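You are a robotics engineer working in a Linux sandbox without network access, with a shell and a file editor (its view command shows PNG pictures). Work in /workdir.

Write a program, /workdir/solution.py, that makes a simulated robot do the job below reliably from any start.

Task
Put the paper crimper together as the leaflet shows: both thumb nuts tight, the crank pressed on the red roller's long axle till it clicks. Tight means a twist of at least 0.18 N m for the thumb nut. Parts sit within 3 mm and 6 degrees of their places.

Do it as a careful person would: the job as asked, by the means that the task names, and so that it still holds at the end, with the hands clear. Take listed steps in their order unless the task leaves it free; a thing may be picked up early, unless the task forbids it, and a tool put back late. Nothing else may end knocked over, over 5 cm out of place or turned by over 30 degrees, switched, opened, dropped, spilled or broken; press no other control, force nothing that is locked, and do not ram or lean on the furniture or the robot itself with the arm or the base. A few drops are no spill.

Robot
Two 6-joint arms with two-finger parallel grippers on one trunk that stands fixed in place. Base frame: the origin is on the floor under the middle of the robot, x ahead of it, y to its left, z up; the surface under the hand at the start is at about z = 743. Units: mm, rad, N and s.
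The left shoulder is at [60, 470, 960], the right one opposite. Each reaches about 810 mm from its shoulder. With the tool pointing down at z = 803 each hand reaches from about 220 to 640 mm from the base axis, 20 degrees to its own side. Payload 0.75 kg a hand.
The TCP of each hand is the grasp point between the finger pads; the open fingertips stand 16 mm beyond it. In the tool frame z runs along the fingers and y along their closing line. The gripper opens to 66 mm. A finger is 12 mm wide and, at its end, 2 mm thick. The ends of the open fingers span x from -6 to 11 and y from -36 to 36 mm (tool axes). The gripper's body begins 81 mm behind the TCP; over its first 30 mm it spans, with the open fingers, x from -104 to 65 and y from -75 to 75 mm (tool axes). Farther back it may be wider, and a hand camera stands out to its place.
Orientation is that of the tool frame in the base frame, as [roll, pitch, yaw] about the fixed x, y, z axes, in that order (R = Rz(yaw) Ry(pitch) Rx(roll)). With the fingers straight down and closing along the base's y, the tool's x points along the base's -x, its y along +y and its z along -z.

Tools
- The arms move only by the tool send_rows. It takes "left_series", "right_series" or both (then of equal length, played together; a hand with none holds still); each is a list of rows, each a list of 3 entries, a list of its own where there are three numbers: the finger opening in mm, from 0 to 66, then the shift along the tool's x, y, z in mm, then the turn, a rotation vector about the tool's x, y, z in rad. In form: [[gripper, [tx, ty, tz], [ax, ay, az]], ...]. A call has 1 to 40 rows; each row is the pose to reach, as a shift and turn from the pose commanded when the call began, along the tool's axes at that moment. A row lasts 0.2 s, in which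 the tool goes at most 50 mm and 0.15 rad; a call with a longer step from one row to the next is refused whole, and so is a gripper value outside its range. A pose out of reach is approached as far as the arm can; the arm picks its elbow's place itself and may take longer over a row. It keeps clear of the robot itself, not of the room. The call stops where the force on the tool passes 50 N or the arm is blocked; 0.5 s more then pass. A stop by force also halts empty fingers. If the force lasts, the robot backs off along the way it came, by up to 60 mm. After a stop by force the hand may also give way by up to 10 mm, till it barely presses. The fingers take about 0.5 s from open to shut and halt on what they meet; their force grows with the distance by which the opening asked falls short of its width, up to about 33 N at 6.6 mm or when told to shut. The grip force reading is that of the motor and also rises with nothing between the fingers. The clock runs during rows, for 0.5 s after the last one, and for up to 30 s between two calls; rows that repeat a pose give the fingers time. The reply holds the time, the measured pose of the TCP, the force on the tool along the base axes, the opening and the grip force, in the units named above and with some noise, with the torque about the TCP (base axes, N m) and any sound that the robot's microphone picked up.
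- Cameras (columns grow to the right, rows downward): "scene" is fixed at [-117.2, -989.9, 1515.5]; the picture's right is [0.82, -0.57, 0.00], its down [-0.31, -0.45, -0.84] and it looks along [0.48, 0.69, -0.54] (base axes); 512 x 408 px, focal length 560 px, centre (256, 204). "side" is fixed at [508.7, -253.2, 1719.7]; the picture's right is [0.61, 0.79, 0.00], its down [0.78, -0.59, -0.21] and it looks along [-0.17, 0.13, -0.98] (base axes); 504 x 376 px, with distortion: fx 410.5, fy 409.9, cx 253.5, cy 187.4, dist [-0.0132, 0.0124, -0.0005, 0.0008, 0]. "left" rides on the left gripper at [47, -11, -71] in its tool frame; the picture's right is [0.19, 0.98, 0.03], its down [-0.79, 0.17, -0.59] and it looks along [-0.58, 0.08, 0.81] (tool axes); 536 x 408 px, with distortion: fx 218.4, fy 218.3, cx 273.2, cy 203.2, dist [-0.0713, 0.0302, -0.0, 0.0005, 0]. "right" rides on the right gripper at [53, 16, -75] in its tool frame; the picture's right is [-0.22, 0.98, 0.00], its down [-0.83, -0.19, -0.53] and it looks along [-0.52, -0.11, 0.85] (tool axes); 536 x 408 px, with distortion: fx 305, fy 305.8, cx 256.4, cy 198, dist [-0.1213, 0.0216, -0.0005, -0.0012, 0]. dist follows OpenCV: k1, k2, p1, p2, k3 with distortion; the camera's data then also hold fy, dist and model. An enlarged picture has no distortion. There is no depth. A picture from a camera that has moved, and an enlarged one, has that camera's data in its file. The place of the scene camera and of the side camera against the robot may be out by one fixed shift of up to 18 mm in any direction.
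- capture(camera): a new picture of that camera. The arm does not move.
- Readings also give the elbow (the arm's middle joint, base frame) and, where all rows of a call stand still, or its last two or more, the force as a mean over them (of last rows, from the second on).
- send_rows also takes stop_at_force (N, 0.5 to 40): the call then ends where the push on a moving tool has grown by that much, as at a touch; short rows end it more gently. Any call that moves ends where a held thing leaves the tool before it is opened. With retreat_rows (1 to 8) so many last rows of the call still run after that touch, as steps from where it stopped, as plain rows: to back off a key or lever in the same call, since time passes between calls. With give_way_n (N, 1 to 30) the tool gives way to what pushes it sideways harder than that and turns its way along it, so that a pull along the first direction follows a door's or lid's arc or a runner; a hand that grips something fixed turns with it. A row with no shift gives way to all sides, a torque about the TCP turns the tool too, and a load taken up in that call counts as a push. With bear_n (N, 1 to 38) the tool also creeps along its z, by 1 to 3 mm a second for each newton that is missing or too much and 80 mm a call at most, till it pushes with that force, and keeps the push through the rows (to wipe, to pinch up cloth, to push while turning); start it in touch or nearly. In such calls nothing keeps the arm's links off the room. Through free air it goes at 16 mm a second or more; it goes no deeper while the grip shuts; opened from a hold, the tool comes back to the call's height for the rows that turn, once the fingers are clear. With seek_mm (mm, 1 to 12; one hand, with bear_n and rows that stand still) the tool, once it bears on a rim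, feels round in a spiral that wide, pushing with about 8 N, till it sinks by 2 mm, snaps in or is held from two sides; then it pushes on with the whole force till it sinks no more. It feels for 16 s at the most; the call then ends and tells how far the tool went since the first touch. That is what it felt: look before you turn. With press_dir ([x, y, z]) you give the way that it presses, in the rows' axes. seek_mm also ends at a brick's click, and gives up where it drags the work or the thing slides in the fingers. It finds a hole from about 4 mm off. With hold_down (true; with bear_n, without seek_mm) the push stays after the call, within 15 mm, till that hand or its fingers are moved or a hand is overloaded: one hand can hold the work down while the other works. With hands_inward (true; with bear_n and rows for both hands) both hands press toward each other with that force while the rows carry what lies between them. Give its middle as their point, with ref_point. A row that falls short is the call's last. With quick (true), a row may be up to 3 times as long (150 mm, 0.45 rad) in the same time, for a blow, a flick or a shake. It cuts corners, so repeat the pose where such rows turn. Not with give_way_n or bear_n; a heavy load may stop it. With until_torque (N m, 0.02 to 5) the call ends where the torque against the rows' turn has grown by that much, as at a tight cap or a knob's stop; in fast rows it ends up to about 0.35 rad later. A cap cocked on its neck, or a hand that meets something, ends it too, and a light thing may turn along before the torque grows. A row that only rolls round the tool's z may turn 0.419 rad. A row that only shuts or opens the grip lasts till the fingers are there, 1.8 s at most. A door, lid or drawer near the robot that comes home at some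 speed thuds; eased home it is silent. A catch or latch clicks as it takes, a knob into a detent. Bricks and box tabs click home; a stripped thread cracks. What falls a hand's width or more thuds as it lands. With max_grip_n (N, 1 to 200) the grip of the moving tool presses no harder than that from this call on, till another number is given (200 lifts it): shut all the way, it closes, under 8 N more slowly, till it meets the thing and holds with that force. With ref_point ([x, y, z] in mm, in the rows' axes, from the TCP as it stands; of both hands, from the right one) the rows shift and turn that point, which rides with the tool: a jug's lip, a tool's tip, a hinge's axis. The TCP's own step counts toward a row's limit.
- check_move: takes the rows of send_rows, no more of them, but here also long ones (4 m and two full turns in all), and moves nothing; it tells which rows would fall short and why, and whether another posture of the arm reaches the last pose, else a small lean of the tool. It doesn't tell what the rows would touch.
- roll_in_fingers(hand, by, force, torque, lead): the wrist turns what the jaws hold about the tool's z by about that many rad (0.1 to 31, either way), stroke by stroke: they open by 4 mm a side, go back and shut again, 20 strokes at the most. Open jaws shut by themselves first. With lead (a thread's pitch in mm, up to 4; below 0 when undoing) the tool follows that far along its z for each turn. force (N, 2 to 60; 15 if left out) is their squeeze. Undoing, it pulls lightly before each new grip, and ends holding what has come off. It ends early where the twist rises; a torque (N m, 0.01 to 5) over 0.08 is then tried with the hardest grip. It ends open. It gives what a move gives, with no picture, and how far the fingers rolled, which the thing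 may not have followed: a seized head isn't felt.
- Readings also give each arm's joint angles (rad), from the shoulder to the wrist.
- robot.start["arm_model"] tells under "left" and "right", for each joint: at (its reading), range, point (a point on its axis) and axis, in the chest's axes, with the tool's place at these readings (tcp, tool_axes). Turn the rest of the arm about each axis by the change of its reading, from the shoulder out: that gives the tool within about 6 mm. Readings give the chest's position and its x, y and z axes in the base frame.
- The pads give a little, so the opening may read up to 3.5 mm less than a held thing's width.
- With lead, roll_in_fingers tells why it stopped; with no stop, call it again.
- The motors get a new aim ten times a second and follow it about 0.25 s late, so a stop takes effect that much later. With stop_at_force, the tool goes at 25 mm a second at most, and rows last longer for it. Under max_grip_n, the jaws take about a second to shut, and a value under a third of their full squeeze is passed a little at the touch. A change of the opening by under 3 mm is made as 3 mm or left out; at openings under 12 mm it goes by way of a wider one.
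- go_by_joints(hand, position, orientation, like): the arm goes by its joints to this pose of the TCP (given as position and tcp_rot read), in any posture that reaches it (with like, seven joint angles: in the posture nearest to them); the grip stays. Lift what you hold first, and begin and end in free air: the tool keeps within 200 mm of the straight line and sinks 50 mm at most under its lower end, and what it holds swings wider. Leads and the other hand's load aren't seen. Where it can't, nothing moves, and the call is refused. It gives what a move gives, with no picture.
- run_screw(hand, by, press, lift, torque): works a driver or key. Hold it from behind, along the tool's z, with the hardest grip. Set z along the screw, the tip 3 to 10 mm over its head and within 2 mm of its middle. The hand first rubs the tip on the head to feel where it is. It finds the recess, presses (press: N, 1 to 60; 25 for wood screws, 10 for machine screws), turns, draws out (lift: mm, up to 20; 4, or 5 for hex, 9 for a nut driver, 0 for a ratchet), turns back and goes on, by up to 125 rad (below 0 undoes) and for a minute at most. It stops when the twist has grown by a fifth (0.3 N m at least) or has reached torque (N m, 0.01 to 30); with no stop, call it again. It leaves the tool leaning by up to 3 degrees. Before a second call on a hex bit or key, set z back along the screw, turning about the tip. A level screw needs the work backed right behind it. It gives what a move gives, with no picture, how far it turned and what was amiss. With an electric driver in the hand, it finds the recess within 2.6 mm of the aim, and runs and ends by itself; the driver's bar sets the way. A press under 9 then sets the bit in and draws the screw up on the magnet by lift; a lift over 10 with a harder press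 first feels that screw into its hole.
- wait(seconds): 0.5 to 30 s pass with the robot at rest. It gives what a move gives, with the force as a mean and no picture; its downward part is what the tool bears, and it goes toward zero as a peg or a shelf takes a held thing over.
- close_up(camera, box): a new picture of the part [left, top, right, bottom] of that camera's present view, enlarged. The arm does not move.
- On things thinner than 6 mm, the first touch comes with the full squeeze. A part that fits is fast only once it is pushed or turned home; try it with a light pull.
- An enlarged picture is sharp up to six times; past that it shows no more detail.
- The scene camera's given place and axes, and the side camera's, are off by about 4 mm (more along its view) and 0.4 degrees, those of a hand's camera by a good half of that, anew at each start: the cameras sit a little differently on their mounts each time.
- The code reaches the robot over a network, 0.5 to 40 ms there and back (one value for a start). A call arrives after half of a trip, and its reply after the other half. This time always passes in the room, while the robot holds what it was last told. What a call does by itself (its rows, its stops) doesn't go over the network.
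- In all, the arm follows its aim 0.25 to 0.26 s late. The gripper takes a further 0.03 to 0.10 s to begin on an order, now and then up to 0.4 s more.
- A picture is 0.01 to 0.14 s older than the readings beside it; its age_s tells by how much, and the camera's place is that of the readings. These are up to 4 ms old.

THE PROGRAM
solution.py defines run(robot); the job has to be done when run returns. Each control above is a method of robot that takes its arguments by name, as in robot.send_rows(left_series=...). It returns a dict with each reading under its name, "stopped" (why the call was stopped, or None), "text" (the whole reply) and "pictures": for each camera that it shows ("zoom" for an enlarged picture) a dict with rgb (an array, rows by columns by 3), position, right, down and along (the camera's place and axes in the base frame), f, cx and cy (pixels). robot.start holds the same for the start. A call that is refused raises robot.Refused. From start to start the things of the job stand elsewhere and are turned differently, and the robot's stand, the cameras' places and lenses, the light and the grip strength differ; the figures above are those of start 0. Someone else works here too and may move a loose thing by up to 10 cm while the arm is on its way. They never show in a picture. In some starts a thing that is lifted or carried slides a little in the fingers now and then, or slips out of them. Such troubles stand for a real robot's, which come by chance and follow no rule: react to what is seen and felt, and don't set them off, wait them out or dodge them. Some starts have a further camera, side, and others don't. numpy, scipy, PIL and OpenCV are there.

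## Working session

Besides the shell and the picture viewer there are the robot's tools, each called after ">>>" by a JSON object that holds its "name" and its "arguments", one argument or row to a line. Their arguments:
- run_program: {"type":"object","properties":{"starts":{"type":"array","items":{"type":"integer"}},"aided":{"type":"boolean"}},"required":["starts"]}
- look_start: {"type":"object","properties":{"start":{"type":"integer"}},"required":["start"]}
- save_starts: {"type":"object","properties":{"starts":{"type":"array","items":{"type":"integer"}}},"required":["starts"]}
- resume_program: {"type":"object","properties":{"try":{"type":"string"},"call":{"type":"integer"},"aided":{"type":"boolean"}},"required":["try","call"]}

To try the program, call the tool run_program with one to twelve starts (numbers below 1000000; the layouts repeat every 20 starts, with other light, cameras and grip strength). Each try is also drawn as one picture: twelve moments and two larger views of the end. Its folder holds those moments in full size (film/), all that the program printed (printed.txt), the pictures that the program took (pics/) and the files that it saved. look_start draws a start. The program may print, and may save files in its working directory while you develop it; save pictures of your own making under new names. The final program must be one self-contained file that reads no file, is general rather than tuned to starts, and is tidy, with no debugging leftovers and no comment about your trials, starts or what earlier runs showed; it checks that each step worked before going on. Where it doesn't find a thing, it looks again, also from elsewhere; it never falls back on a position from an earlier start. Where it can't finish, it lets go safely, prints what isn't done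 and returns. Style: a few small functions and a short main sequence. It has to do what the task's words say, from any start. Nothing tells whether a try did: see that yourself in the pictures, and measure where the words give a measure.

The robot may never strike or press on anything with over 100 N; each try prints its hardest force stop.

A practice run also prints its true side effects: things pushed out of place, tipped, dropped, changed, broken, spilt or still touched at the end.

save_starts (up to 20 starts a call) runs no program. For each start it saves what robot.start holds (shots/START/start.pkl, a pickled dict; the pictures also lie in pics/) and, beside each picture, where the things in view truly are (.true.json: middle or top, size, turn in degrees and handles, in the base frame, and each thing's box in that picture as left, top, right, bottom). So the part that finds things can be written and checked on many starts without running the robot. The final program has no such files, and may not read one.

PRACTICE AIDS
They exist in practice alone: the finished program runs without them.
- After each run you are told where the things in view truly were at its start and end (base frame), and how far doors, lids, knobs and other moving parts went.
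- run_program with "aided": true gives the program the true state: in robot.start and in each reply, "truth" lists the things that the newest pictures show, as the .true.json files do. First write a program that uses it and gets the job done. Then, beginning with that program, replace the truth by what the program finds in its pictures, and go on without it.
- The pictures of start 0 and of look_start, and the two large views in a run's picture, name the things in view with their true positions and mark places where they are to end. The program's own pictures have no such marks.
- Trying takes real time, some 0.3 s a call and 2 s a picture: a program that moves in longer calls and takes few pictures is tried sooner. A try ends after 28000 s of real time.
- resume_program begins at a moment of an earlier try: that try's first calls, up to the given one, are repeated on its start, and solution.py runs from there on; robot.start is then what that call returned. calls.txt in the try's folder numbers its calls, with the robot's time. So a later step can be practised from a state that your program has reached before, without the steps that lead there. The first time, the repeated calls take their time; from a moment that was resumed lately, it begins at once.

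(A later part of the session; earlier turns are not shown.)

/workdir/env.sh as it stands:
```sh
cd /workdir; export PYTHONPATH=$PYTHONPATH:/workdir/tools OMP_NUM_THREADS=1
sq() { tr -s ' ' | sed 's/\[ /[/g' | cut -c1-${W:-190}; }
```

```bash
. /workdir/env.sh; cd /workdir; cat src/e_arm.py src/g_bench.py
```

```text
# -------------------------------------------------------------------------------------------------------- arms

OPEN = 66.0
PLAY = doubt(0.3, 0.002)
# A joint's aim has to lead it: to bear the arm's weight, to overcome friction, and to press with a torque.
WEIGHT = np.array([0, -12, 5, 0, -4, 0]) / 1000
FRICTION = np.array([2.6, 14, 6, 2.6, 3.5, 3.5]) / 1000
STIFFNESS = np.array([80, 400, 300, 100, 150, 8]) * 1000
FOREARM = Shape([box(BLACK, (-32, 32), (-32, 32), (0, 300))], 10)
ELBOW_ROOM = Shape([lathe(BLACK, 2, ((-280, 90), (-190, 125), (-60, 125), (10, 60)), sides=10)], 15)


class Mishap(Exception):
    """Something didn't go as planned."""


def expect(condition, otherwise):
    if not condition:
        raise Mishap(otherwise)


def pose_from(x, y, z, position):
    return placed(turn(turn_vector(np.c_[x, y, z])), np.array(position))


def camera_reading(picture):
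    return pose_from(picture["right"], picture["down"], picture["along"], picture["position"])


class Arm:
    """One arm. Joint angles are the motors' readings; poses are where the hand truly is, as far as that is known."""

    def __init__(self, robot, name, belief, sounds):
        self.robot, self.name, self.belief, self.sounds = robot, name, belief, sounds
        model = robot.start["arm_model"][name]
        points = np.array([*np.array(model["point"])[[1, 3, 5]], model["tcp"]])
        self.shoulder = points[0] + np.round(robot.start["chest position"])
        self.lengths = norm(np.diff(points, axis=0), axis=1)
        self.offsets = belief.add((0.015, 0.015, 0.025, 0.05, 0.05, 0.05))
        self.flex = belief.add((0.006, 0.006, 0.006))
        self.base = belief.add((3, 3, 3))
        self.mount_error = belief.add((2.5, 2.5, 2.5, 0.006, 0.006, 0.006))
        self.play = belief.add(np.sqrt(PLAY.diagonal()))
        self.q, self.lead, self.opening, self.gazes, self.haven = np.zeros(6), WEIGHT, OPEN, [], None
        self.read(robot.start)
        self.aim, self.lens = self.q, robot.start["pictures"][name]
        self.mount = inv(self.links(self.q)[-1]) @ camera_reading(self.lens)
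        self.home = self.solve(shift(self.shoulder + (240, 0, 110)) @ turn(np.pi * Y))

    def links(self, q):
        """The poses of elbow and tool."""
        upper, fore, hand = self.lengths
        elbow = shift(self.shoulder) @ turn(q[0] * Z) @ turn(q[1] * Y) @ shift(upper * Z) @ turn(q[2] * Y)
        return elbow, elbow @ shift(fore * Z) @ turn(q[3] * Z) @ turn(q[4] * Y) @ shift(hand * Z) @ turn(q[5] * Z)

    def solve(self, tool):
        """The joint angles for a tool pose, or for a stack of them."""
        upper, fore, hand = self.lengths
        wrist = tool[..., :3, 3] - hand * tool[..., :3, 2] - self.shoulder
        bend = np.arccos(np.clip(((wrist ** 2).sum(-1) - upper ** 2 - fore ** 2) / (2 * upper * fore), -1, 1))
        pitch = np.arccos(unit(wrist)[..., 2]) + np.arctan2(upper * np.sin(bend), fore + upper * np.cos(bend))
        out = unit(wrist * (1, 1, 0))
        along, side = np.sin(pitch)[..., None] * out + np.cos(pitch)[..., None] * Z, np.cross(Z, out)
        R = np.stack([np.cross(side, along), side, along], -2) @ tool[..., :3, :3]
        return np.stack([heading(out), pitch - bend, bend, heading(R[..., 2]), np.arccos(np.clip(R[..., 2, 2], -1, 1)),
                         heading(R[..., 2, :] * (-1, 1, 1))], -1)

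    def joint_errors(self, q):
        loads = np.sin([q[1], q[1] + q[2], q[1] + q[2] + q[4]]) * self.belief.x[self.flex]
        return self.belief.x[self.offsets] + (0, loads[0], loads[1], 0, loads[2], 0)

    def pose(self, q=None):
        q, x = self.q if q is None else q, self.belief.x
        return nudged(shift(x[self.base]) @ self.links(q + self.joint_errors(q))[-1], x[self.play])

    def angles(self, pose):
        q = self.solve(nudged(shift(-self.belief.x[self.base]) @ pose, -self.belief.x[self.play]))
        return q - self.joint_errors(q - self.joint_errors(q))

    def strain(self, tools):
        """How awkward each of these tool poses is; infinite where the arm can't take it."""
        waist, lean, bend, twist, pitch, roll = np.moveaxis(self.solve(tools) - self.belief.x[self.offsets], -1, 0)
        tilt = np.arccos(np.clip(-tools[..., 2, 2], -1, 1))
        able = (abs(waist) < 2) & (abs(lean) < 1.45) & (bend > 0.4) & (bend < 2.5) & (abs(twist) < 1.25) & (tilt < 0.9)
        able &= (pitch > 0.3) & (pitch < np.where(abs(roll) > 2.1, 1.65, 2.05)) & (abs(roll) < 2.85)
        singular = (np.maximum(0.85 - bend, 0) / 0.3) ** 2 + (np.maximum(0.55 - pitch, 0) / 0.2) ** 2
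        return np.where(able, (tilt / 0.5) ** 2 + singular + (roll / 2.9) ** 4, np.inf)

    def eye(self):
        """The camera's pose in the tool's axes."""
        return nudged(self.mount, self.belief.x[self.mount_error])

    def camera(self):
        return self.pose() @ self.eye()

    def hand(self, width):
        return hand_shape(round(width), tuple(gap(np.eye(4), self.mount)))

    def bodies(self, tool, width):
        return [(self.hand(width), tool), (FOREARM, self.links(self.solve(tool))[0])]

    def note(self, tool):
        q = self.solve(tool)
        self.belief.fade(self.play, np.exp(-norm(q - self.q) / 0.7), PLAY)
        self.q = q

    def read(self, reply):
        roll, pitch, yaw = reply[self.name + "_tcp_rot"]
        self.note(shift(reply[self.name + "_position"]) @ turn(yaw * Z) @ turn(pitch * Y) @ turn(roll * X))
        self.width, self.posture = reply[self.name + "_gripper_width"], reply[self.name + "_joint angles"]
        self.twist = -self.links(self.q)[-1][:3, 2] @ reply[self.name + "_moment"]
        self.sounds += re.findall("snap|pop", str(reply.get("heard")))
        return reply

    def zoom(self, points):
        """A close-up that takes in these points, given in the camera's axes."""
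        size, (k1, k2, *_) = np.array(self.lens["rgb"].shape[1::-1]), self.lens.get("dist", (0, 0))
        flat = points[:, :2] / np.maximum(points[:, 2:], 1)
        r2 = np.minimum((flat ** 2).sum(1, keepdims=True), 2)
        pixels = np.clip((self.lens["cx"], self.lens["cy"]) + self.lens["f"] * flat * (1 + k1 * r2 + k2 * r2 ** 2), 0, size)
        half = size * max((np.ptp(pixels, axis=0) / size).max(), 1 / 6) / 2
        middle = np.clip((pixels.min(0) + pixels.max(0)) / 2, half, size - half)
        corners = np.r_[middle - half, middle + half].round().astype(int).tolist()
        picture = self.robot.close_up(camera=self.name, box=corners)["pictures"]["zoom"]
        self.note(camera_reading(picture) @ inv(self.mount))
        return View(picture)

    def send(self, aims, **options):
        """Plays a list of joint aims as rows; tells whether one of the options ended them early."""
        for first in range(0, len(aims), 40):
            back = inv(self.links(self.aim)[-1])
            steps = [back @ self.links(q)[-1] for q in aims[first:first + 40]]
            rows = [[float(self.opening), T[:3, 3].tolist(), turn_vector(T).tolist()] for T in steps]
            reply = self.read(self.robot.send_rows(**{self.name + "_series": rows}, **options))
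            stop = reply["stopped"] or ("out of reach" if "out of reach" in reply["text"] else None)
            self.aim = aims[first + len(rows) - 1]
            if stop or "seek_mm" in options:
                self.anchor(self.q)
            if stop and (not options or "left the tool" in stop):
                raise Mishap(f"the {self.name} arm stopped: {stop}")
            if stop:
                return True
        return False

    def rows_between(self, start, end, pace=1.0):
        """Joint aims from start to end, short enough for one row each."""
        tools = [self.links(q)[-1] for q in np.linspace(start, end, 6)]
        steps = np.array([gap(A, B) for A, B in zip(tools, tools[1:])])
        count = 5 * max(norm(steps[:, :3], axis=1).max() / 44, norm(steps[:, 3:], axis=1).max() / 0.14) / pace
        return list(np.linspace(start, end, int(count) + 2)[1:])

    def learn_lead(self, start, senses):
        """Learns from a free move, which took the joints from start in these senses, how far their aims have to lead."""
        gain = np.interp(norm(self.q - start), (0, 0.1), (0.33, 0.6))
        self.lead = self.lead + gain * (self.aim - self.q - self.lead - FRICTION * senses)

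    def move(self, *stops, pace=1.0):
        """Goes through free air by way of these joint angles."""
        start = [self.q, *stops][-2]
        senses = np.tanh((stops[-1] - start) / 0.0005)
        aims = [self.aim] + [q + self.lead + FRICTION * senses for q in stops]
        rows = [q for a, b in zip(aims, aims[1:]) for q in self.rows_between(a, b, pace)]
        self.send(rows[:-1] + self.rows_between([self.aim, *rows][-2], rows[-1], 0.4))
        self.learn_lead(start, senses)

    def glide(self, pose, pace=0.2, free=True):
        """Goes straight to a pose."""
        now, start = self.pose(), self.q
        way = gap(now, pose)
        count = int(max(norm(way[:3]) / 44, norm(way[3:]) / 0.14) / pace) + 1
        path = np.unwrap([self.angles(nudged(now, way * share)) for share in np.linspace(0, 1, count + 1)], axis=0)
        senses = np.tanh(np.gradient(path, axis=0) * count / 0.0005)
        aims = path + self.lead + FRICTION * senses
        self.send(self.rows_between(self.aim, aims[0]) + list(aims[1:]))
        if free:
            self.learn_lead(start, senses[-1])

    def settle(self, pose, across, along, axis=Z):
        """Glides to a pose again and again, till the hand is that near it across and along the axis."""
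        for _ in range(6):
            miss = (self.pose() - pose)[:3, 3]
            if abs(miss @ axis) < along and norm(np.cross(miss, axis)) < across:
                break
            self.glide(pose)

    def press(self, force):
        """Presses with that force on what the hand touches."""
        slopes = [(self.pose(self.q + 1e-4 * joint) - self.pose())[:3, 3] / 1e-4 for joint in np.eye(6)]
        torques = np.dot(slopes, force)
        aim = self.q + self.lead + torques / STIFFNESS + FRICTION * np.tanh(torques / 1000)
        self.send(self.rows_between(self.aim, aim, 0.2))

    def roll(self, angle, step=0.4, **options):
        turns = np.linspace(0, angle, int(abs(angle) / step) + 2)[1:]
        return self.send([self.aim + (0, 0, 0, 0, 0, a) for a in turns], **options)

    def grip(self, opening):
        self.opening = opening
        self.send([self.aim] * 2)

    def anchor(self, q):
        """Gives an absolute command close by. After it the aim is known again, which stops and pressing shift."""
        self.aim = self.q
        tool = self.links(q + self.lead)[-1]
        angles = [np.arctan2(tool[2, 1], tool[2, 2]), -np.arcsin(tool[2, 0]), heading(tool[:3, 0])]
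        with suppress(self.robot.Refused):
            self.read(self.robot.go_by_joints(hand=self.name, position=tool[:3, 3].tolist(),
                                              orientation=np.array(angles).tolist(), like=list(self.posture)))
            self.aim = q + self.lead
# ------------------------------------------------------------------------------------------------------- bench


class Bench:
    """All that is known about the work place."""

    def __init__(self, robot):
        self.robot, self.belief, self.sounds = robot, Belief(), []
        self.arms = [Arm(robot, name, self.belief, self.sounds) for name in ("left", "right")]
        self.size, self.board = self.belief.add((0.025,)), Board(self.belief)
        kinds = {"frame": FRAME, "red roller": RED_ROLLER, "yellow roller": YELLOW_ROLLER, "bridge": BRIDGE, "crank": CRANK,
                 "first block": BLOCK, "second block": BLOCK, "first nut": NUT, "second nut": NUT}
        self.parts = [Part(self.belief, self.board, *item) for item in kinds.items()]
        self.frame, self.red, self.yellow, self.bridge, self.crank = self.parts[:5]
        self.blocks, self.nuts = self.parts[5:7], self.parts[7:]

    def other(self, arm):
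        return self.arms[arm is self.arms[0]]

    def held_by(self, arm):
        return [part for part in self.parts if part.bearer is arm]

    def arm_for(self, point):
        """The nearest arm with an empty hand."""
        return min(self.arms, key=lambda arm: (len(self.held_by(arm)), norm(point - arm.shoulder)))

    def scale(self):
        return 0.96 + self.belief.x[self.size][0]

    def sized(self, pose):
        return pose @ np.diag([self.scale()] * 3 + [1])

    def heart(self, part):
        return carry(self.sized(part.pose()), np.array(part.kind.heart))

    def seen_from(self, arm, pose):
        """A pose in the camera's axes, measured in the kit's own millimetres."""
        T = inv(arm.camera()) @ pose
        return placed(T, T[:3, 3] / self.scale())

    def bodies(self, *but):
        parts = [(part.shape, self.sized(part.pose())) for part in self.parts if part.found and part not in but]
        return parts + [body for arm in self.arms if arm not in but for body in arm.bodies(arm.pose(), arm.width)]

    def cover(self, arm, *but):
        """A test of which points, as seen_from gives them, lie behind something."""
        camera, bodies = self.sized(arm.camera()), self.bodies(*but)
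        return lambda points: behind(bodies, camera[:3, 3], carry(camera, points))

    def free_room(self, part, overhang=0):
        """How far each cell of the grid is from the board's edge and from anything on it but this part."""
        def footprint(other):
            return cv2.convexHull(np.int32(cells(carry(self.sized(other.pose()), other.shape.corners)).round()))
        free = np.uint8(self.board.bare | (self.board.inside < 12))
        if part.bearer is self.board:
            cv2.polylines(cv2.fillConvexPoly(free, footprint(part), 1), [footprint(part)], True, 1, 7)
        for other in self.parts:
            if other.found and other.bearer is self.board and other is not part:
                cv2.fillConvexPoly(free, footprint(other), 0)
        return CELL * ndimage.distance_transform_edt(free & (self.board.inside > -overhang))

    def take_in(self, relative, found, expected, spread, trust=1.0):
        """Learns from a fit of the pose relative() that began with this expectation."""
        values, axes = np.linalg.eigh(found.information)
        weights = axes.T[values > 1e-4] * np.sqrt(values[values > 1e-4, None])
        pull = np.linalg.pinv(weights.T) @ np.linalg.solve(spread, gap(expected, found.pose))
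        self.belief.learn(lambda: trust ** 0.5 * (weights @ gap(found.pose, relative()) - pull))

    def calibrate(self, arm):
        """Learns from the fingertips how the camera sits on its hand; tells whether they showed well enough."""
        def relative():
            return inv(arm.eye())
        tips = Shape(finger_solids(arm.width, (FINGERTIP, (-24, (-16.2, 15.9), (4.0, 19.8)))), 1.0)
        expected, spread = relative(), self.belief.spread(relative)
        view = arm.zoom(carry(expected, box(BLACK, (-15, 20), (-45, 45), (-12, 22))[1]))
        found = fit(view, tips, expected, expected, spread, lambda points: carry(arm.eye(), points)[:, 2] < -18, 10)
        if found.met > 0.6:
            found.information = inv(inv(found.information) + doubt(0.2, 0.006))
            self.take_in(relative, found, expected, spread)
        return found.met > 0.6

    def track(self, arm, part):
        """Measures a part near where it is believed to be. Tells whether it is there, or None if that doesn't show."""
        def relative():
            return self.seen_from(arm, part.pose())
        expected, tight, hidden = relative(), self.belief.spread(relative), self.cover(arm, part)
        slack = level_doubt(part.pose(), 4, 1, 0.1, 0.01) if part.bearer is self.board else doubt(3, 0.08)
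        blur, px = np.sqrt(np.trace(tight[:3, :3]) / 3), 1 / norm(expected[:3, 3])
        corners = carry(expected, part.shape.corners)
        view = arm.zoom(np.vstack([corners + (2 * blur + 10) * side for side in (X, -X, Y, -Y)]))
        px *= view.f
        starts = [(expected, 0.6 * blur + 0.4), (expected, 0.6 * blur + 1.6)]
        starts += [(T, 1.5) for T in slide(view, part.shape, part.kind.paint, [expected], hidden, (2.5 * blur + 8) * px)]
        fits = [fit(view, part.shape, T, expected, tight + slack, hidden, width * px) for T, width in starts]
        found = fits[np.argmax([found.met - 0.04 * k for k, found in enumerate(fits)])]
        if found.met < 0.48 or found.shown < 0.08:
            return False if fits[0].shown > 0.15 else None
        if part.kind.spin is not None:
            found.information[3 + part.kind.spin] = found.information[:, 3 + part.kind.spin] = 0
        off, information = gap(expected, found.pose), part.kind.trust * found.information
        if off @ np.linalg.solve(np.eye(6) + information @ tight, information @ off) > 25:
            part.loosen(slack + np.outer(off, off))
        self.take_in(relative, found, expected, tight + slack, part.kind.trust)
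        return True

    def rate(self, arm, part, poses, left_out=lambda points: False):
        """How well the picture shows the part at each of these poses; some of its points may be left out."""
        seen, hidden = [self.seen_from(arm, T) for T in poses], self.cover(arm, part)
        view = arm.zoom(np.vstack([carry(T, 1.1 * part.shape.corners) for T in seen]))
        return [fit(view, part.shape, T, T, doubt(1.5, 0.02), lambda p: hidden(p) | left_out(carry(inv(T), p)),
                    1.5 * view.f / T[2, 3]).met for T in seen]

    def orient(self, arm, part):
        """Finds out which way round a part lies that looks nearly the same after half a turn; tells whether that showed."""
        poses = turned(part.pose(), Z, 2)
        kept, reverse = self.rate(arm, part, poses, lambda points: part.shape.distances(points * (-1, -1, 1)).min(1) < 1)
        if reverse > kept + 0.3:
            part.assume(part.bearer, poses[1], level_doubt(poses[1], 3, 0.5, 0.03, 0.003))
        return abs(kept - reverse) > 0.3 and max(kept, reverse) > 0.4

    def examine(self, arm, part, point):
        """The best fit of a part that lies in any way with its heart near the point."""
        kind, camera, hidden = part.kind, arm.camera(), self.cover(arm, part)
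        middle = self.seen_from(arm, shift(point))[:3, 3]
        span = norm(part.shape.corners - kind.heart, axis=1).max()
        view = arm.zoom(middle + (1.2 * span + 15) * np.array([X, -X, Y, -Y]))
        px, starts = view.f / middle[2], [self.seen_from(arm, part.pose())] if part.found else []
        for face, reach in itertools.product(kind.faces[:4], (max(0.5 * span, 10), 2.5)[:1 + part.found]):
            lying = [shift(point) @ turn(yaw * Z) @ face_up(face) for yaw in kind.yaws]
            poses = [self.seen_from(arm, T) @ shift(-np.array(kind.heart)) for T in lying]
            poses = poses[:1] if kind.spin is not None and face[kind.spin] else poses
            starts += slide(view, part.shape, kind.paint, poses, hidden, px * reach)[:len(poses) // 4 + 1]
        tilt = 0.25 if self.aloft(part, point) else 0.03
        fits = [fit(view, part.shape, T, T, level_doubt(camera @ T, 15, 10, 0.3, tilt), hidden, 0.05 * span * px + 1)
                for T in starts]
        fits = [found for found in fits if found.met and has_paint(view, found.edge, kind.paint)]
        return max(fits, key=lambda found: found.met + 0.02 * ((camera @ found.pose)[2, 2] > 0.7),
                   default=SimpleNamespace(met=0))

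    def aloft(self, part, points):
        """At which of these points the part would lie on the frame."""
        within = (abs(carry(inv(self.sized(self.frame.pose())), points)) < FRAME.shape.corners.max(0) + 3)[..., :2].all(-1)
        return within & (self.frame.found and part is not self.frame)

    def adopt(self, arm, part, found):
        """Takes a part to lie as that fit shows it. The bridge may lie on rests; what is beside the board lies lower."""
        pose = arm.camera() @ placed(found.pose, found.pose[:3, 3] * self.scale())
        if self.aloft(part, pose[:3, 3]):
            height, tilt = 20, 0.2
        else:
            flat = part is self.frame or part is not self.bridge and lookup(self.board.inside, pose[:3, 3]) > 15
            pose, (height, tilt) = self.resting(part, pose), (0.3, 0.003) if flat else (6, 0.04)
        part.assume(self.board, pose, level_doubt(pose, 50, height, 0.5, tilt))
        self.take_in(lambda: self.seen_from(arm, part.pose()), found, found.pose, np.eye(6), 0.2 * part.kind.trust)

    def resting(self, part, pose):
        """The nearest pose in which the part lies flat on the board."""
        face = max(part.kind.faces, key=lambda face: pose[2, :3] @ face)
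        pose = placed(swing(pose[:3, :3] @ face, Z) @ pose, pose[:3, 3])
        pose[2, 3] = self.board.pose()[2, 3] - self.scale() * (part.shape.corners @ face).min()
        return pose

    def lay(self, part):
        """Takes a part to have been let go on the board."""
        pose = self.resting(part, part.pose())
        part.assume(self.board, pose, level_doubt(pose, 3, 0.3, 0.06, 0.003))
```

```bash
. /workdir/env.sh; cd /workdir; cat src/h_moving.py src/i_planning.py
```

```text
# ------------------------------------------------------------------------------------------- moving and looking


def room(arm, tool, width, scene, load=()):
    """The room round an arm at that tool pose, and round its load (shapes with their poses against the tool)."""
    bodies = arm.bodies(tool, width) + [(shape, tool @ pose) for shape, pose in load]
    return min(clearance(body, scene) for body in bodies)


def route(bench, arm, goal):
    """The least room on the way to goal, and the joint angles to go by: raised as far as it takes to pass clear."""
    held = bench.held_by(arm)
    load = [(part.shape, inv(arm.pose()) @ bench.sized(part.pose())) for part in held]
    scene = bench.bodies(arm, *held) + bench.board.walls() + [(TABLE, bench.board.pose())]
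    width, best = max(arm.width, arm.opening), (-np.inf, None)
    for rises in sorted(itertools.product((0, 0.1, 0.22, 0.4), repeat=2), key=sum):
        stops = [q + rise * np.array([0, -1, 0, 0, 0.7, 0]) for q, rise in zip((arm.q, goal), rises)]
        stops = [np.minimum(q, (9, 9, 9, 9, max(end[4], 1.6), 9)) for q, end in zip(stops, (arm.q, goal))]
        path = [q for a, b in zip([arm.q] + stops, stops + [goal]) for q in arm.rows_between(a, b, 0.5)]
        tools, least = [arm.pose(q) for q in [arm.q] + path], FAR
        for tool in tools:
            from_ends = min(norm(gap(tool, end) * (1, 1, 1, 100, 100, 100)) for end in (tools[0], tools[-1]))
            least = min(least, room(arm, tool, width, scene, load) + max(0, 12 - 0.3 * from_ends))
            if least <= best[0] + 1:
                break
        else:
            best = least, [q for q, rise in zip(stops, rises) if rise] + [goal]
        if best[0] > 17:
            break
    return best


def travel(bench, arm, pose, alone=True):
    """Takes the hand through free air to a pose, its haven for the work that follows; as a rule with the other arm parked."""
    if alone:
        park(bench, bench.other(arm))
    arm.haven = None
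    arm.move(*route(bench, arm, arm.angles(pose))[1], pace=0.7 if bench.held_by(arm) else 1)
    arm.haven = pose


def park(bench, *arms):
    """Takes arms home, the one with the clearer way first."""
    away = [arm for arm in arms if norm(arm.q - arm.home) > 0.1]
    for arm in sorted(away, key=lambda arm: len(away) > 1 and -route(bench, arm, arm.home)[0]):
        arm.haven = None
        arm.move(*route(bench, arm, arm.home)[1])
        arm.anchor(arm.home)


def viewpoints(arm, target, distance):
    """Lines of sight to a target, as poses, and for each the tool poses that look along it past the fingertips."""
    eye = arm.mount[:3, 3]
    lens = inv(placed(swing(Z, unit(np.array([-28, -eye[1], 100]))), eye))
    sights = np.array([shift(target) @ turn(side * Z) @ turn((np.pi - slant) * Y) @ shift(-(distance + more) * Z)
                       for more in (0, 70, 160, 300) for slant in (0.1, 0.35, 0.6, 0.85, 1.1) for side in around(12)])
    return sights, sights[:, None] @ np.array(turned(np.eye(4), Z, 12)) @ lens


def gaze(bench, arm, points, distance, slant, *but, busy=()):
    """Brings a camera to where it sees the points well, about at that slant, in another way than it looked lately.

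    The other arm is parked, unless busy lists tool poses at which it is to work meanwhile.
    """
    other, offsets = bench.other(arm), points - points.mean(0)
    sights, tools = viewpoints(arm, points.mean(0), distance)
    things = bench.bodies(*bench.arms, *but) + [(other.hand(other.width), tool) for tool in busy[:1]]
    costs = 5 * np.array([behind(things, eye, points).mean() for eye in sights[:, :3, 3]])
    costs += 4 * (np.arccos(-sights[:, 2, 2]) - slant) ** 2 + norm(sights[:, :3, 3] - points.mean(0), axis=1) / 120
    costs += 1.5 * ((sights[:, :3, 2] @ offsets.T) ** 2).sum(1) / (offsets ** 2).sum()
    costs = costs[:, None] + 0.4 * arm.strain(tools)
    for earlier in arm.gazes[-4:]:
        near = np.exp(-(norm(tools[..., :3, 3] - earlier[:3, 3], axis=-1) / (0.5 * distance)) ** 2)
        costs += near * (1.2 + 0.8 * tools[..., :3, 0] @ earlier[:3, 0]) * (0.3 if busy else 1)
    floor = bench.board.pose() @ shift((15 if bench.frame.found else 150) * Z)
    scene = bench.bodies(*bench.arms) + bench.board.walls() + [(TABLE, floor)]
    scene += [body for tool in busy for body in [(ELBOW_ROOM, tool), *other.bodies(tool, OPEN)]]

    def suits(tool):
        return room(arm, tool, OPEN, scene) >= FAR and (not busy or route(bench, arm, arm.angles(tool))[0] > 17)
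    arm.opening = OPEN
    arm.gazes.append(cheapest(tools, costs, suits, "place to look from"))
    travel(bench, arm, arm.gazes[-1], alone=not busy)


def cheapest(options, costs, suits, what):
    for k in zip(*np.unravel_index(np.argsort(costs, None), costs.shape)):
        if np.isfinite(costs[k]) and suits(options[k]):
            return options[k]
    raise Mishap(f"there is no {what}")


def look_at(bench, part, arm=None):
    """Looks at a part from a new side; tells whether it is about where it is believed to be."""
    arm = arm or bench.arm_for(part.pose()[:3, 3])
    points = carry(bench.sized(part.pose()), part.shape.dots[::8])
    gaze(bench, arm, points, 150 + 0.8 * part.shape.radius, 0.5 if part is bench.frame else 0.85, part)
    return bench.track(arm, part)


def scan(bench, arm, parts, heights, keen, spurned):
    """Takes in a camera's whole view: the bare board, and the parts that are missing. Higher up, they lie on the frame."""
    view = arm.zoom(np.array([[-9, -9, 1], [9, 9, 1]]))

    def visible(among):
        found = among & view.holds(view.pixels(seen)) & (unit(arm.camera()[:3, 3] - points)[..., 2] > 0.72)
        found[found] = ~bench.cover(arm)(seen[found])
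        return found
    for height in heights:
        points = carry(bench.board.pose(), GRID + height * Z)
        seen = carry(inv(bench.sized(arm.camera())), points)
        above = View({"rgb": sample(view.rgb, view.pixels(seen)) - 15, "f": 1, "cx": 0, "cy": 0})
        if height == heights[0]:
            bench.board.note(above, visible(True))
        zone = bench.board.inside > (-150 if keen else -50) if height == heights[0] else bench.aloft(None, points)
        zone &= np.all([norm((points - point)[..., :2], axis=-1) > 20 for point in spurned], axis=0)
        tried = set()
        for part in [part for part in parts if not part.found]:
            allowed = ndimage.binary_erosion(visible(zone), iterations=2)
            for cell in spots(above, part.kind.paint, part.kind.patch / CELL, allowed, 3) if allowed.any() else ():
                if not part.found and (part.kind, cell) not in tried:
                    tried.add((part.kind, cell))
                    found = bench.examine(arm, part, points[cell])
                    if found.met > part.kind.proof - 0.06 * keen and found.shown > 0.65 - 0.2 * keen:
                        bench.adopt(arm, part, found)


def search(bench, parts, first=(), least_views=0, heights=(6,), spurned=()):
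    """Looks over the board, beginning at the first points, until these parts are found, but not at the spurned points."""
    lookouts = [(x, side * y) for side in (1, -1) for x, y in ((330, 330), (500, 300), (500, 80), (330, 80))]
    for k, point in enumerate([*first, *lookouts * 3]):
        if k >= least_views and all(part.found for part in parts):
            return
        target = carry(bench.board.pose(), np.r_[point[:2], 0])
        arm = bench.arm_for(target)
        gaze(bench, arm, target + 40 * np.array([X, -X, Y, -Y]), 340, 0.2)
        scan(bench, arm, parts, heights, k >= len(first) + len(lookouts), spurned)
    raise Mishap("not found: " + ", ".join(part.name for part in parts if not part.found))


def survey(bench):
    """Finds all parts, and learns each arm's errors by looking at the frame from several sides."""
    park(bench, *bench.arms)
    calibrated = {arm: bench.calibrate(arm) for arm in bench.arms}
    search(bench, [bench.frame], [(420, -60), (420, -280), (420, 60)])
    for arm in sorted(bench.arms, key=lambda arm: norm(arm.shoulder - bench.frame.pose()[:3, 3])):
        for _ in range(3):
            look_at(bench, bench.frame, arm)
            calibrated[arm] = calibrated[arm] or bench.calibrate(arm)
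    bench.board.bare[:] = False
    search(bench, bench.parts, least_views=8)
# ---------------------------------------------------------------------------------------------------- planning

JAW_ROOM, SEAT_ROOM, HOVER = 14.0, 6.0, 45.0
REGRASP = 6.0
TOLERANCE = (4, 4, 4, 0.1, 0.1, 0.1)
YAW_STEPS, STRIDE = 24, 5
HOLD_DOWN = np.array([-35, 0, BRIDGE_TOP, 1])


def grasps(bench, part):
    """Tool poses against the part, with the widths that they grip and their tolls."""
    kind, found = part.kind, []
    for (point, axis, width, toll), angle, flip in itertools.product(kind.holds, around(36), around(2)):
        tool = shift(bench.scale() * np.array(point)) @ swing(Y, axis) @ turn(angle * Y) @ turn(flip * Z)
        if min(tool[:3, 2] @ face for face in kind.faces) < -0.6:
            found.append((tool @ shift(-2.5, 0, kind.depth - FINGERTIP[0]), bench.scale() * width, toll))
    return [np.array(column) for column in zip(*found)]


def free_seats(bench, part):
    """The part's seats in the frame. Twins have theirs on opposite sides, and either may take either."""
    twins = [other for other in bench.parts if other.kind is part.kind and other is not part]
    taken = [twin.offset[0, 3] for twin in twins if twin.bearer is bench.frame]
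    seats = [side @ placed(seat, bench.scale() * seat[:3, 3]) for side in turned(np.eye(4), Z, 1 + len(twins)) for seat in part.kind.seats]
    return np.array([seat for seat in seats if all(x * seat[0, 3] < 0 for x in taken)])


def free_places(bench, part):
    """Poses in which the part can be set down on the board, within easy reach of either arm or of both."""
    anchors = [(300, y, 0) for y in (-110, 0, 110)] + [(x, side * y, 0) for x, y in ((320, 330), (470, 220)) for side in (-1, 1)]
    free, found = np.minimum(bench.free_room(part), bench.board.inside - 12), []
    points = GRID[::STRIDE, ::STRIDE][free[::STRIDE, ::STRIDE] > 25]
    expect(len(points), "there is no room on the board")
    for yaw, face in itertools.product(around(12), part.kind.faces):
        pose = turn(yaw * Z) @ face_up(face)
        rooms = lookup(free, points[:, None] + carry(pose, part.shape.dots[::10])).min(1)
        costs = norm(points[:, None] - anchors, axis=2) + 50 * np.maximum(25 - rooms, 0)[:, None]
        found += [bench.resting(part, placed(pose, point)) for point in points[np.unique(costs.argmin(0))]]
    return np.array(found)


def effort(arm, tools, lifts):
    """How awkward it is to work at these tool poses, coming in against lifts. The arm pushes poorly round its waist."""
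    hover = tools.copy()
    hover[..., :3, 3] += lifts
    sideways = (unit(np.cross(Z, tools[..., :3, 3] - arm.shoulder)) * unit(lifts)).sum(-1)
    return 0.6 * arm.strain(tools) + 0.2 * (arm.strain(hover) + arm.strain(tools @ shift(-HOVER * Z))) + (sideways / 0.25) ** 2


def footing(bench, part, poses, tools, widths):
    """The cost of where the open fingertips come down: not into the board, and rather not on anything unknown."""
    corners = np.array([[(x, side * (width + JAW_ROOM) / 2, FINGERTIP[0], 1) for x in FINGERTIP[1] for side in (-1, 1)] for width in widths])
    tips = (corners @ np.swapaxes(poses[:, None] @ tools, -1, -2))[..., :3]
    board = bench.board.pose()[2, 3]
    lowest = min(board, carry(bench.sized(part.pose()), part.shape.corners)[:, 2].min())
    unknown = (lookup(bench.free_room(part), tips) < 4) & (tips[..., 2] < board + 10)
    height = (tips[..., 2] - np.where(lookup(bench.board.inside, tips) > 0, board, lowest)).min(-1)
    return np.where(height < -1.5, np.inf, np.maximum(1.5 - height, 0) ** 2 + 1.5 * unknown.any(-1))


def crowding(arm, tool, width, lift, scene):
    """The cost of the room that is left round a hand which comes in against lift and leaves backward."""
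    least = FAR
    for there in [shift(d * unit(lift)) @ tool for d in (0, 10, 5, 20, 40)] + [tool @ shift(-d * Z) for d in (10, 25, HOVER)]:
        least = min(least, room(arm, there, width, scene))
        if least < 0:
            return np.inf
    return (max(0, 8 - least) / 4) ** 2


def easiest_chain(costs, count):
    """The links (pose, grip) by which a part gets from the first pose to a seat; the poses from count on are seats."""
    value = np.where(np.arange(len(costs)) < count, np.inf, 0)
    for _ in range(5):
        holding = (costs + value[:, None]).min(0)
        value[1:count] = (costs[1:count] + holding).min(1) + REGRASP
    expect(np.isfinite(costs[0] + holding).any(), "no hand can take the part to its seat")
    links, at = [], 0
    while at < count:
        grip = (costs[at] + holding).argmin()
        links += [(at, grip), ((costs[:, grip] + value).argmin(), grip)]
        at = links[-1][0]
    return links


def plan(bench, part):
    """The first move on the part's easiest way to its seat: straight there, or to a place where it can be gripped anew."""
    tools, widths, tolls = grasps(bench, part)
    rests, seats, frame = np.array([part.pose(), *free_places(bench, part)]), free_seats(bench, part), bench.frame.pose()
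    poses, count = np.vstack([rests, frame @ seats]), len(rests)
    lifts = np.array([HOVER * Z] * count + [frame[:3, :3] @ part.kind.way * (part.kind.entry + HOVER)] * len(seats))
    extras = tolls + np.vstack([footing(bench, part, rests, tools, widths), [np.where(tolls < ROUGH, 0, np.inf)] * len(seats)])
    costs = np.hstack([effort(arm, poses[:, None] @ tools, lifts[:, None]) + extras for arm in bench.arms])
    scene, checked = bench.bodies(part, *bench.arms) + bench.board.walls(), np.zeros(costs.shape, bool)
    hands = np.tile((poses[:, None] @ tools @ (7, 31, 53, 1))[..., :3], (1, 2, 1))
    while True:
        links = easiest_chain(costs, count)
        for at, grip in [link for link in links if not checked[link]][:1]:
            (side, k), alike = divmod(grip, len(tools)), abs(hands - hands[at, grip]).max(-1) < 0.01
            width = widths[k] + JAW_ROOM * (at < count if at else part.bearer is bench.board)
            costs[alike] += crowding(bench.arms[side], poses[at] @ tools[k], width, lifts[at], scene)
            checked |= alike
            break
        else:
            goal, (side, k) = links[1][0], divmod(links[1][1], len(tools))
            return SimpleNamespace(arm=bench.arms[side], grasp=tools[k], width=widths[k], rough=tolls[k] >= ROUGH,
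                                   place=poses[goal], seat=seats[goal - count] if goal >= count else None)


def fitting_cost(bench, frames, part):
    """How awkward it is to fit a part, for each of these poses of the frame."""
    kind, costs = part.kind, []
    seat = bench.scale() * kind.seats[0][:3, 3] * ((-1, -1, 1) if part in (bench.blocks[1], bench.nuts[1]) else 1)
    leaning = [shift(seat) @ swing(Z, np.array([x, y, 1])) @ turn(np.pi * Y) @ shift(-10 * Z) for x, y in itertools.product(*kind.leans)]
    tools = frames[:, None] @ np.array([tool for T in leaning for tool in turned(T, Z, 2)])
    for arm in bench.arms:
        cost = effort(arm, tools, (frames[:, None, :3, :3] @ kind.way) * (kind.entry + HOVER)).min(1)
        if kind not in (BLOCK, NUT) and norm((part.pose()[:3, 3] - arm.shoulder)[:2]) > 600:
            cost += REGRASP * (arm is not bench.arm_for(part.pose()[:3, 3]))
        if kind is CRANK:
            stretch = norm((frames @ HOLD_DOWN)[:, :2] - bench.other(arm).shoulder[:2], axis=1) - 600
            overhang = -lookup(bench.board.inside, (frames @ (140, 0, 0, 1))[:, :3])
            cost += (np.maximum(stretch, 0) / 40) ** 2 + (np.maximum(overhang, 0) / 25) ** 2
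        costs.append(cost)
    return np.minimum(*costs)


def blocking_cost(bench, frames, part):
    """How much the frame would be in the way of the hand that fetches a part; toward far things a hand has to lean."""
    place = part.pose()[:3, 3]
    inward = (bench.arm_for(place).shoulder - place) * (1, 1, 0)
    lean = np.clip(norm(inward) - 560, 0, 130)
    hand = inv(frames) @ np.r_[place + 0.6 * lean * unit(inward), 1]
    apart = np.hypot(np.maximum(abs(hand[:, 0]) - UPRIGHT_X, 0), hand[:, 1])
    return (np.maximum(part.berth + 0.55 * lean - apart, 0) / 20) ** 2 * (part.bearer is bench.board)


def frame_tolls(bench):
    """The toll on passing through each pose (row, column, yaw) of a coarse grid, by how near the frame comes to things."""
    free, tolls = np.uint8(np.minimum(bench.free_room(bench.frame, overhang=25), 255)), []
    offsets = CELL * np.moveaxis(np.mgrid[-40:41, -40:41, 0:1], 0, -1)[:, :, 0] / bench.scale()
    for yaw in around(YAW_STEPS // 2, np.pi):
        foot = np.uint8((abs(carry(turn(-yaw * Z), offsets)) <= FRAME.shape.corners.max(0)).all(-1))
        rooms = cv2.erode(free, foot)[::STRIDE, ::STRIDE].astype(float)
        tolls.append((np.maximum(18 - rooms, 0) / 18) ** 2 + 6 * (rooms == 0))
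    return np.stack(tolls * 2, -1)


def frame_path(bench, parts):
    """Poses by which to slide the frame to where the first of these parts can be fitted, and the others if may be."""
    def costs(frames):
        each = [fitting_cost(bench, frames, part) + blocking_cost(bench, frames, part) for part in parts]
        return np.minimum(each[0], 50) + sum(np.minimum(cost, 12) for cost in each[1:])

    def pose(cell):
        return bench.board.pose() @ shift(GRID[STRIDE * cell[0], STRIDE * cell[1]]) @ turn(around(YAW_STEPS)[cell[2]] * Z)
    now, tolls = bench.frame.pose(), frame_tolls(bench)
    ends = np.full(tolls.shape, 1000.0)
    firm = tolls < 0.5
    ends[firm] = costs(np.reshape([pose(cell) for cell in np.argwhere(firm)], (-1, 4, 4))) + 10 * tolls[firm]
    steps = np.moveaxis(np.mgrid[-1:2, -1:2, -1:2], 0, -1)
    lengths, value = norm(steps * (0.08, 0.08, 0.15), axis=-1), ends
    for _ in range(50):
        value = np.minimum(ends, tolls + ndimage.grey_erosion(value, structure=-lengths, mode="wrap") + 0.01)
    cell = np.r_[cells(now[:3, 3])[::-1] / STRIDE, heading(now[:3, 0]) / around(YAW_STEPS)[1]]
    cell, path = tuple(cell.round().astype(int) % value.shape), []
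    while value[cell] < ends[cell]:
        neighbours = (cell + steps.reshape(-1, 3)) % value.shape
        cell = tuple(neighbours[(value[tuple(neighbours.T)] + lengths.ravel()).argmin()])
        path.append(pose(cell))
    return path if ends[cell] + 4 < costs(now[None])[0] else []
```

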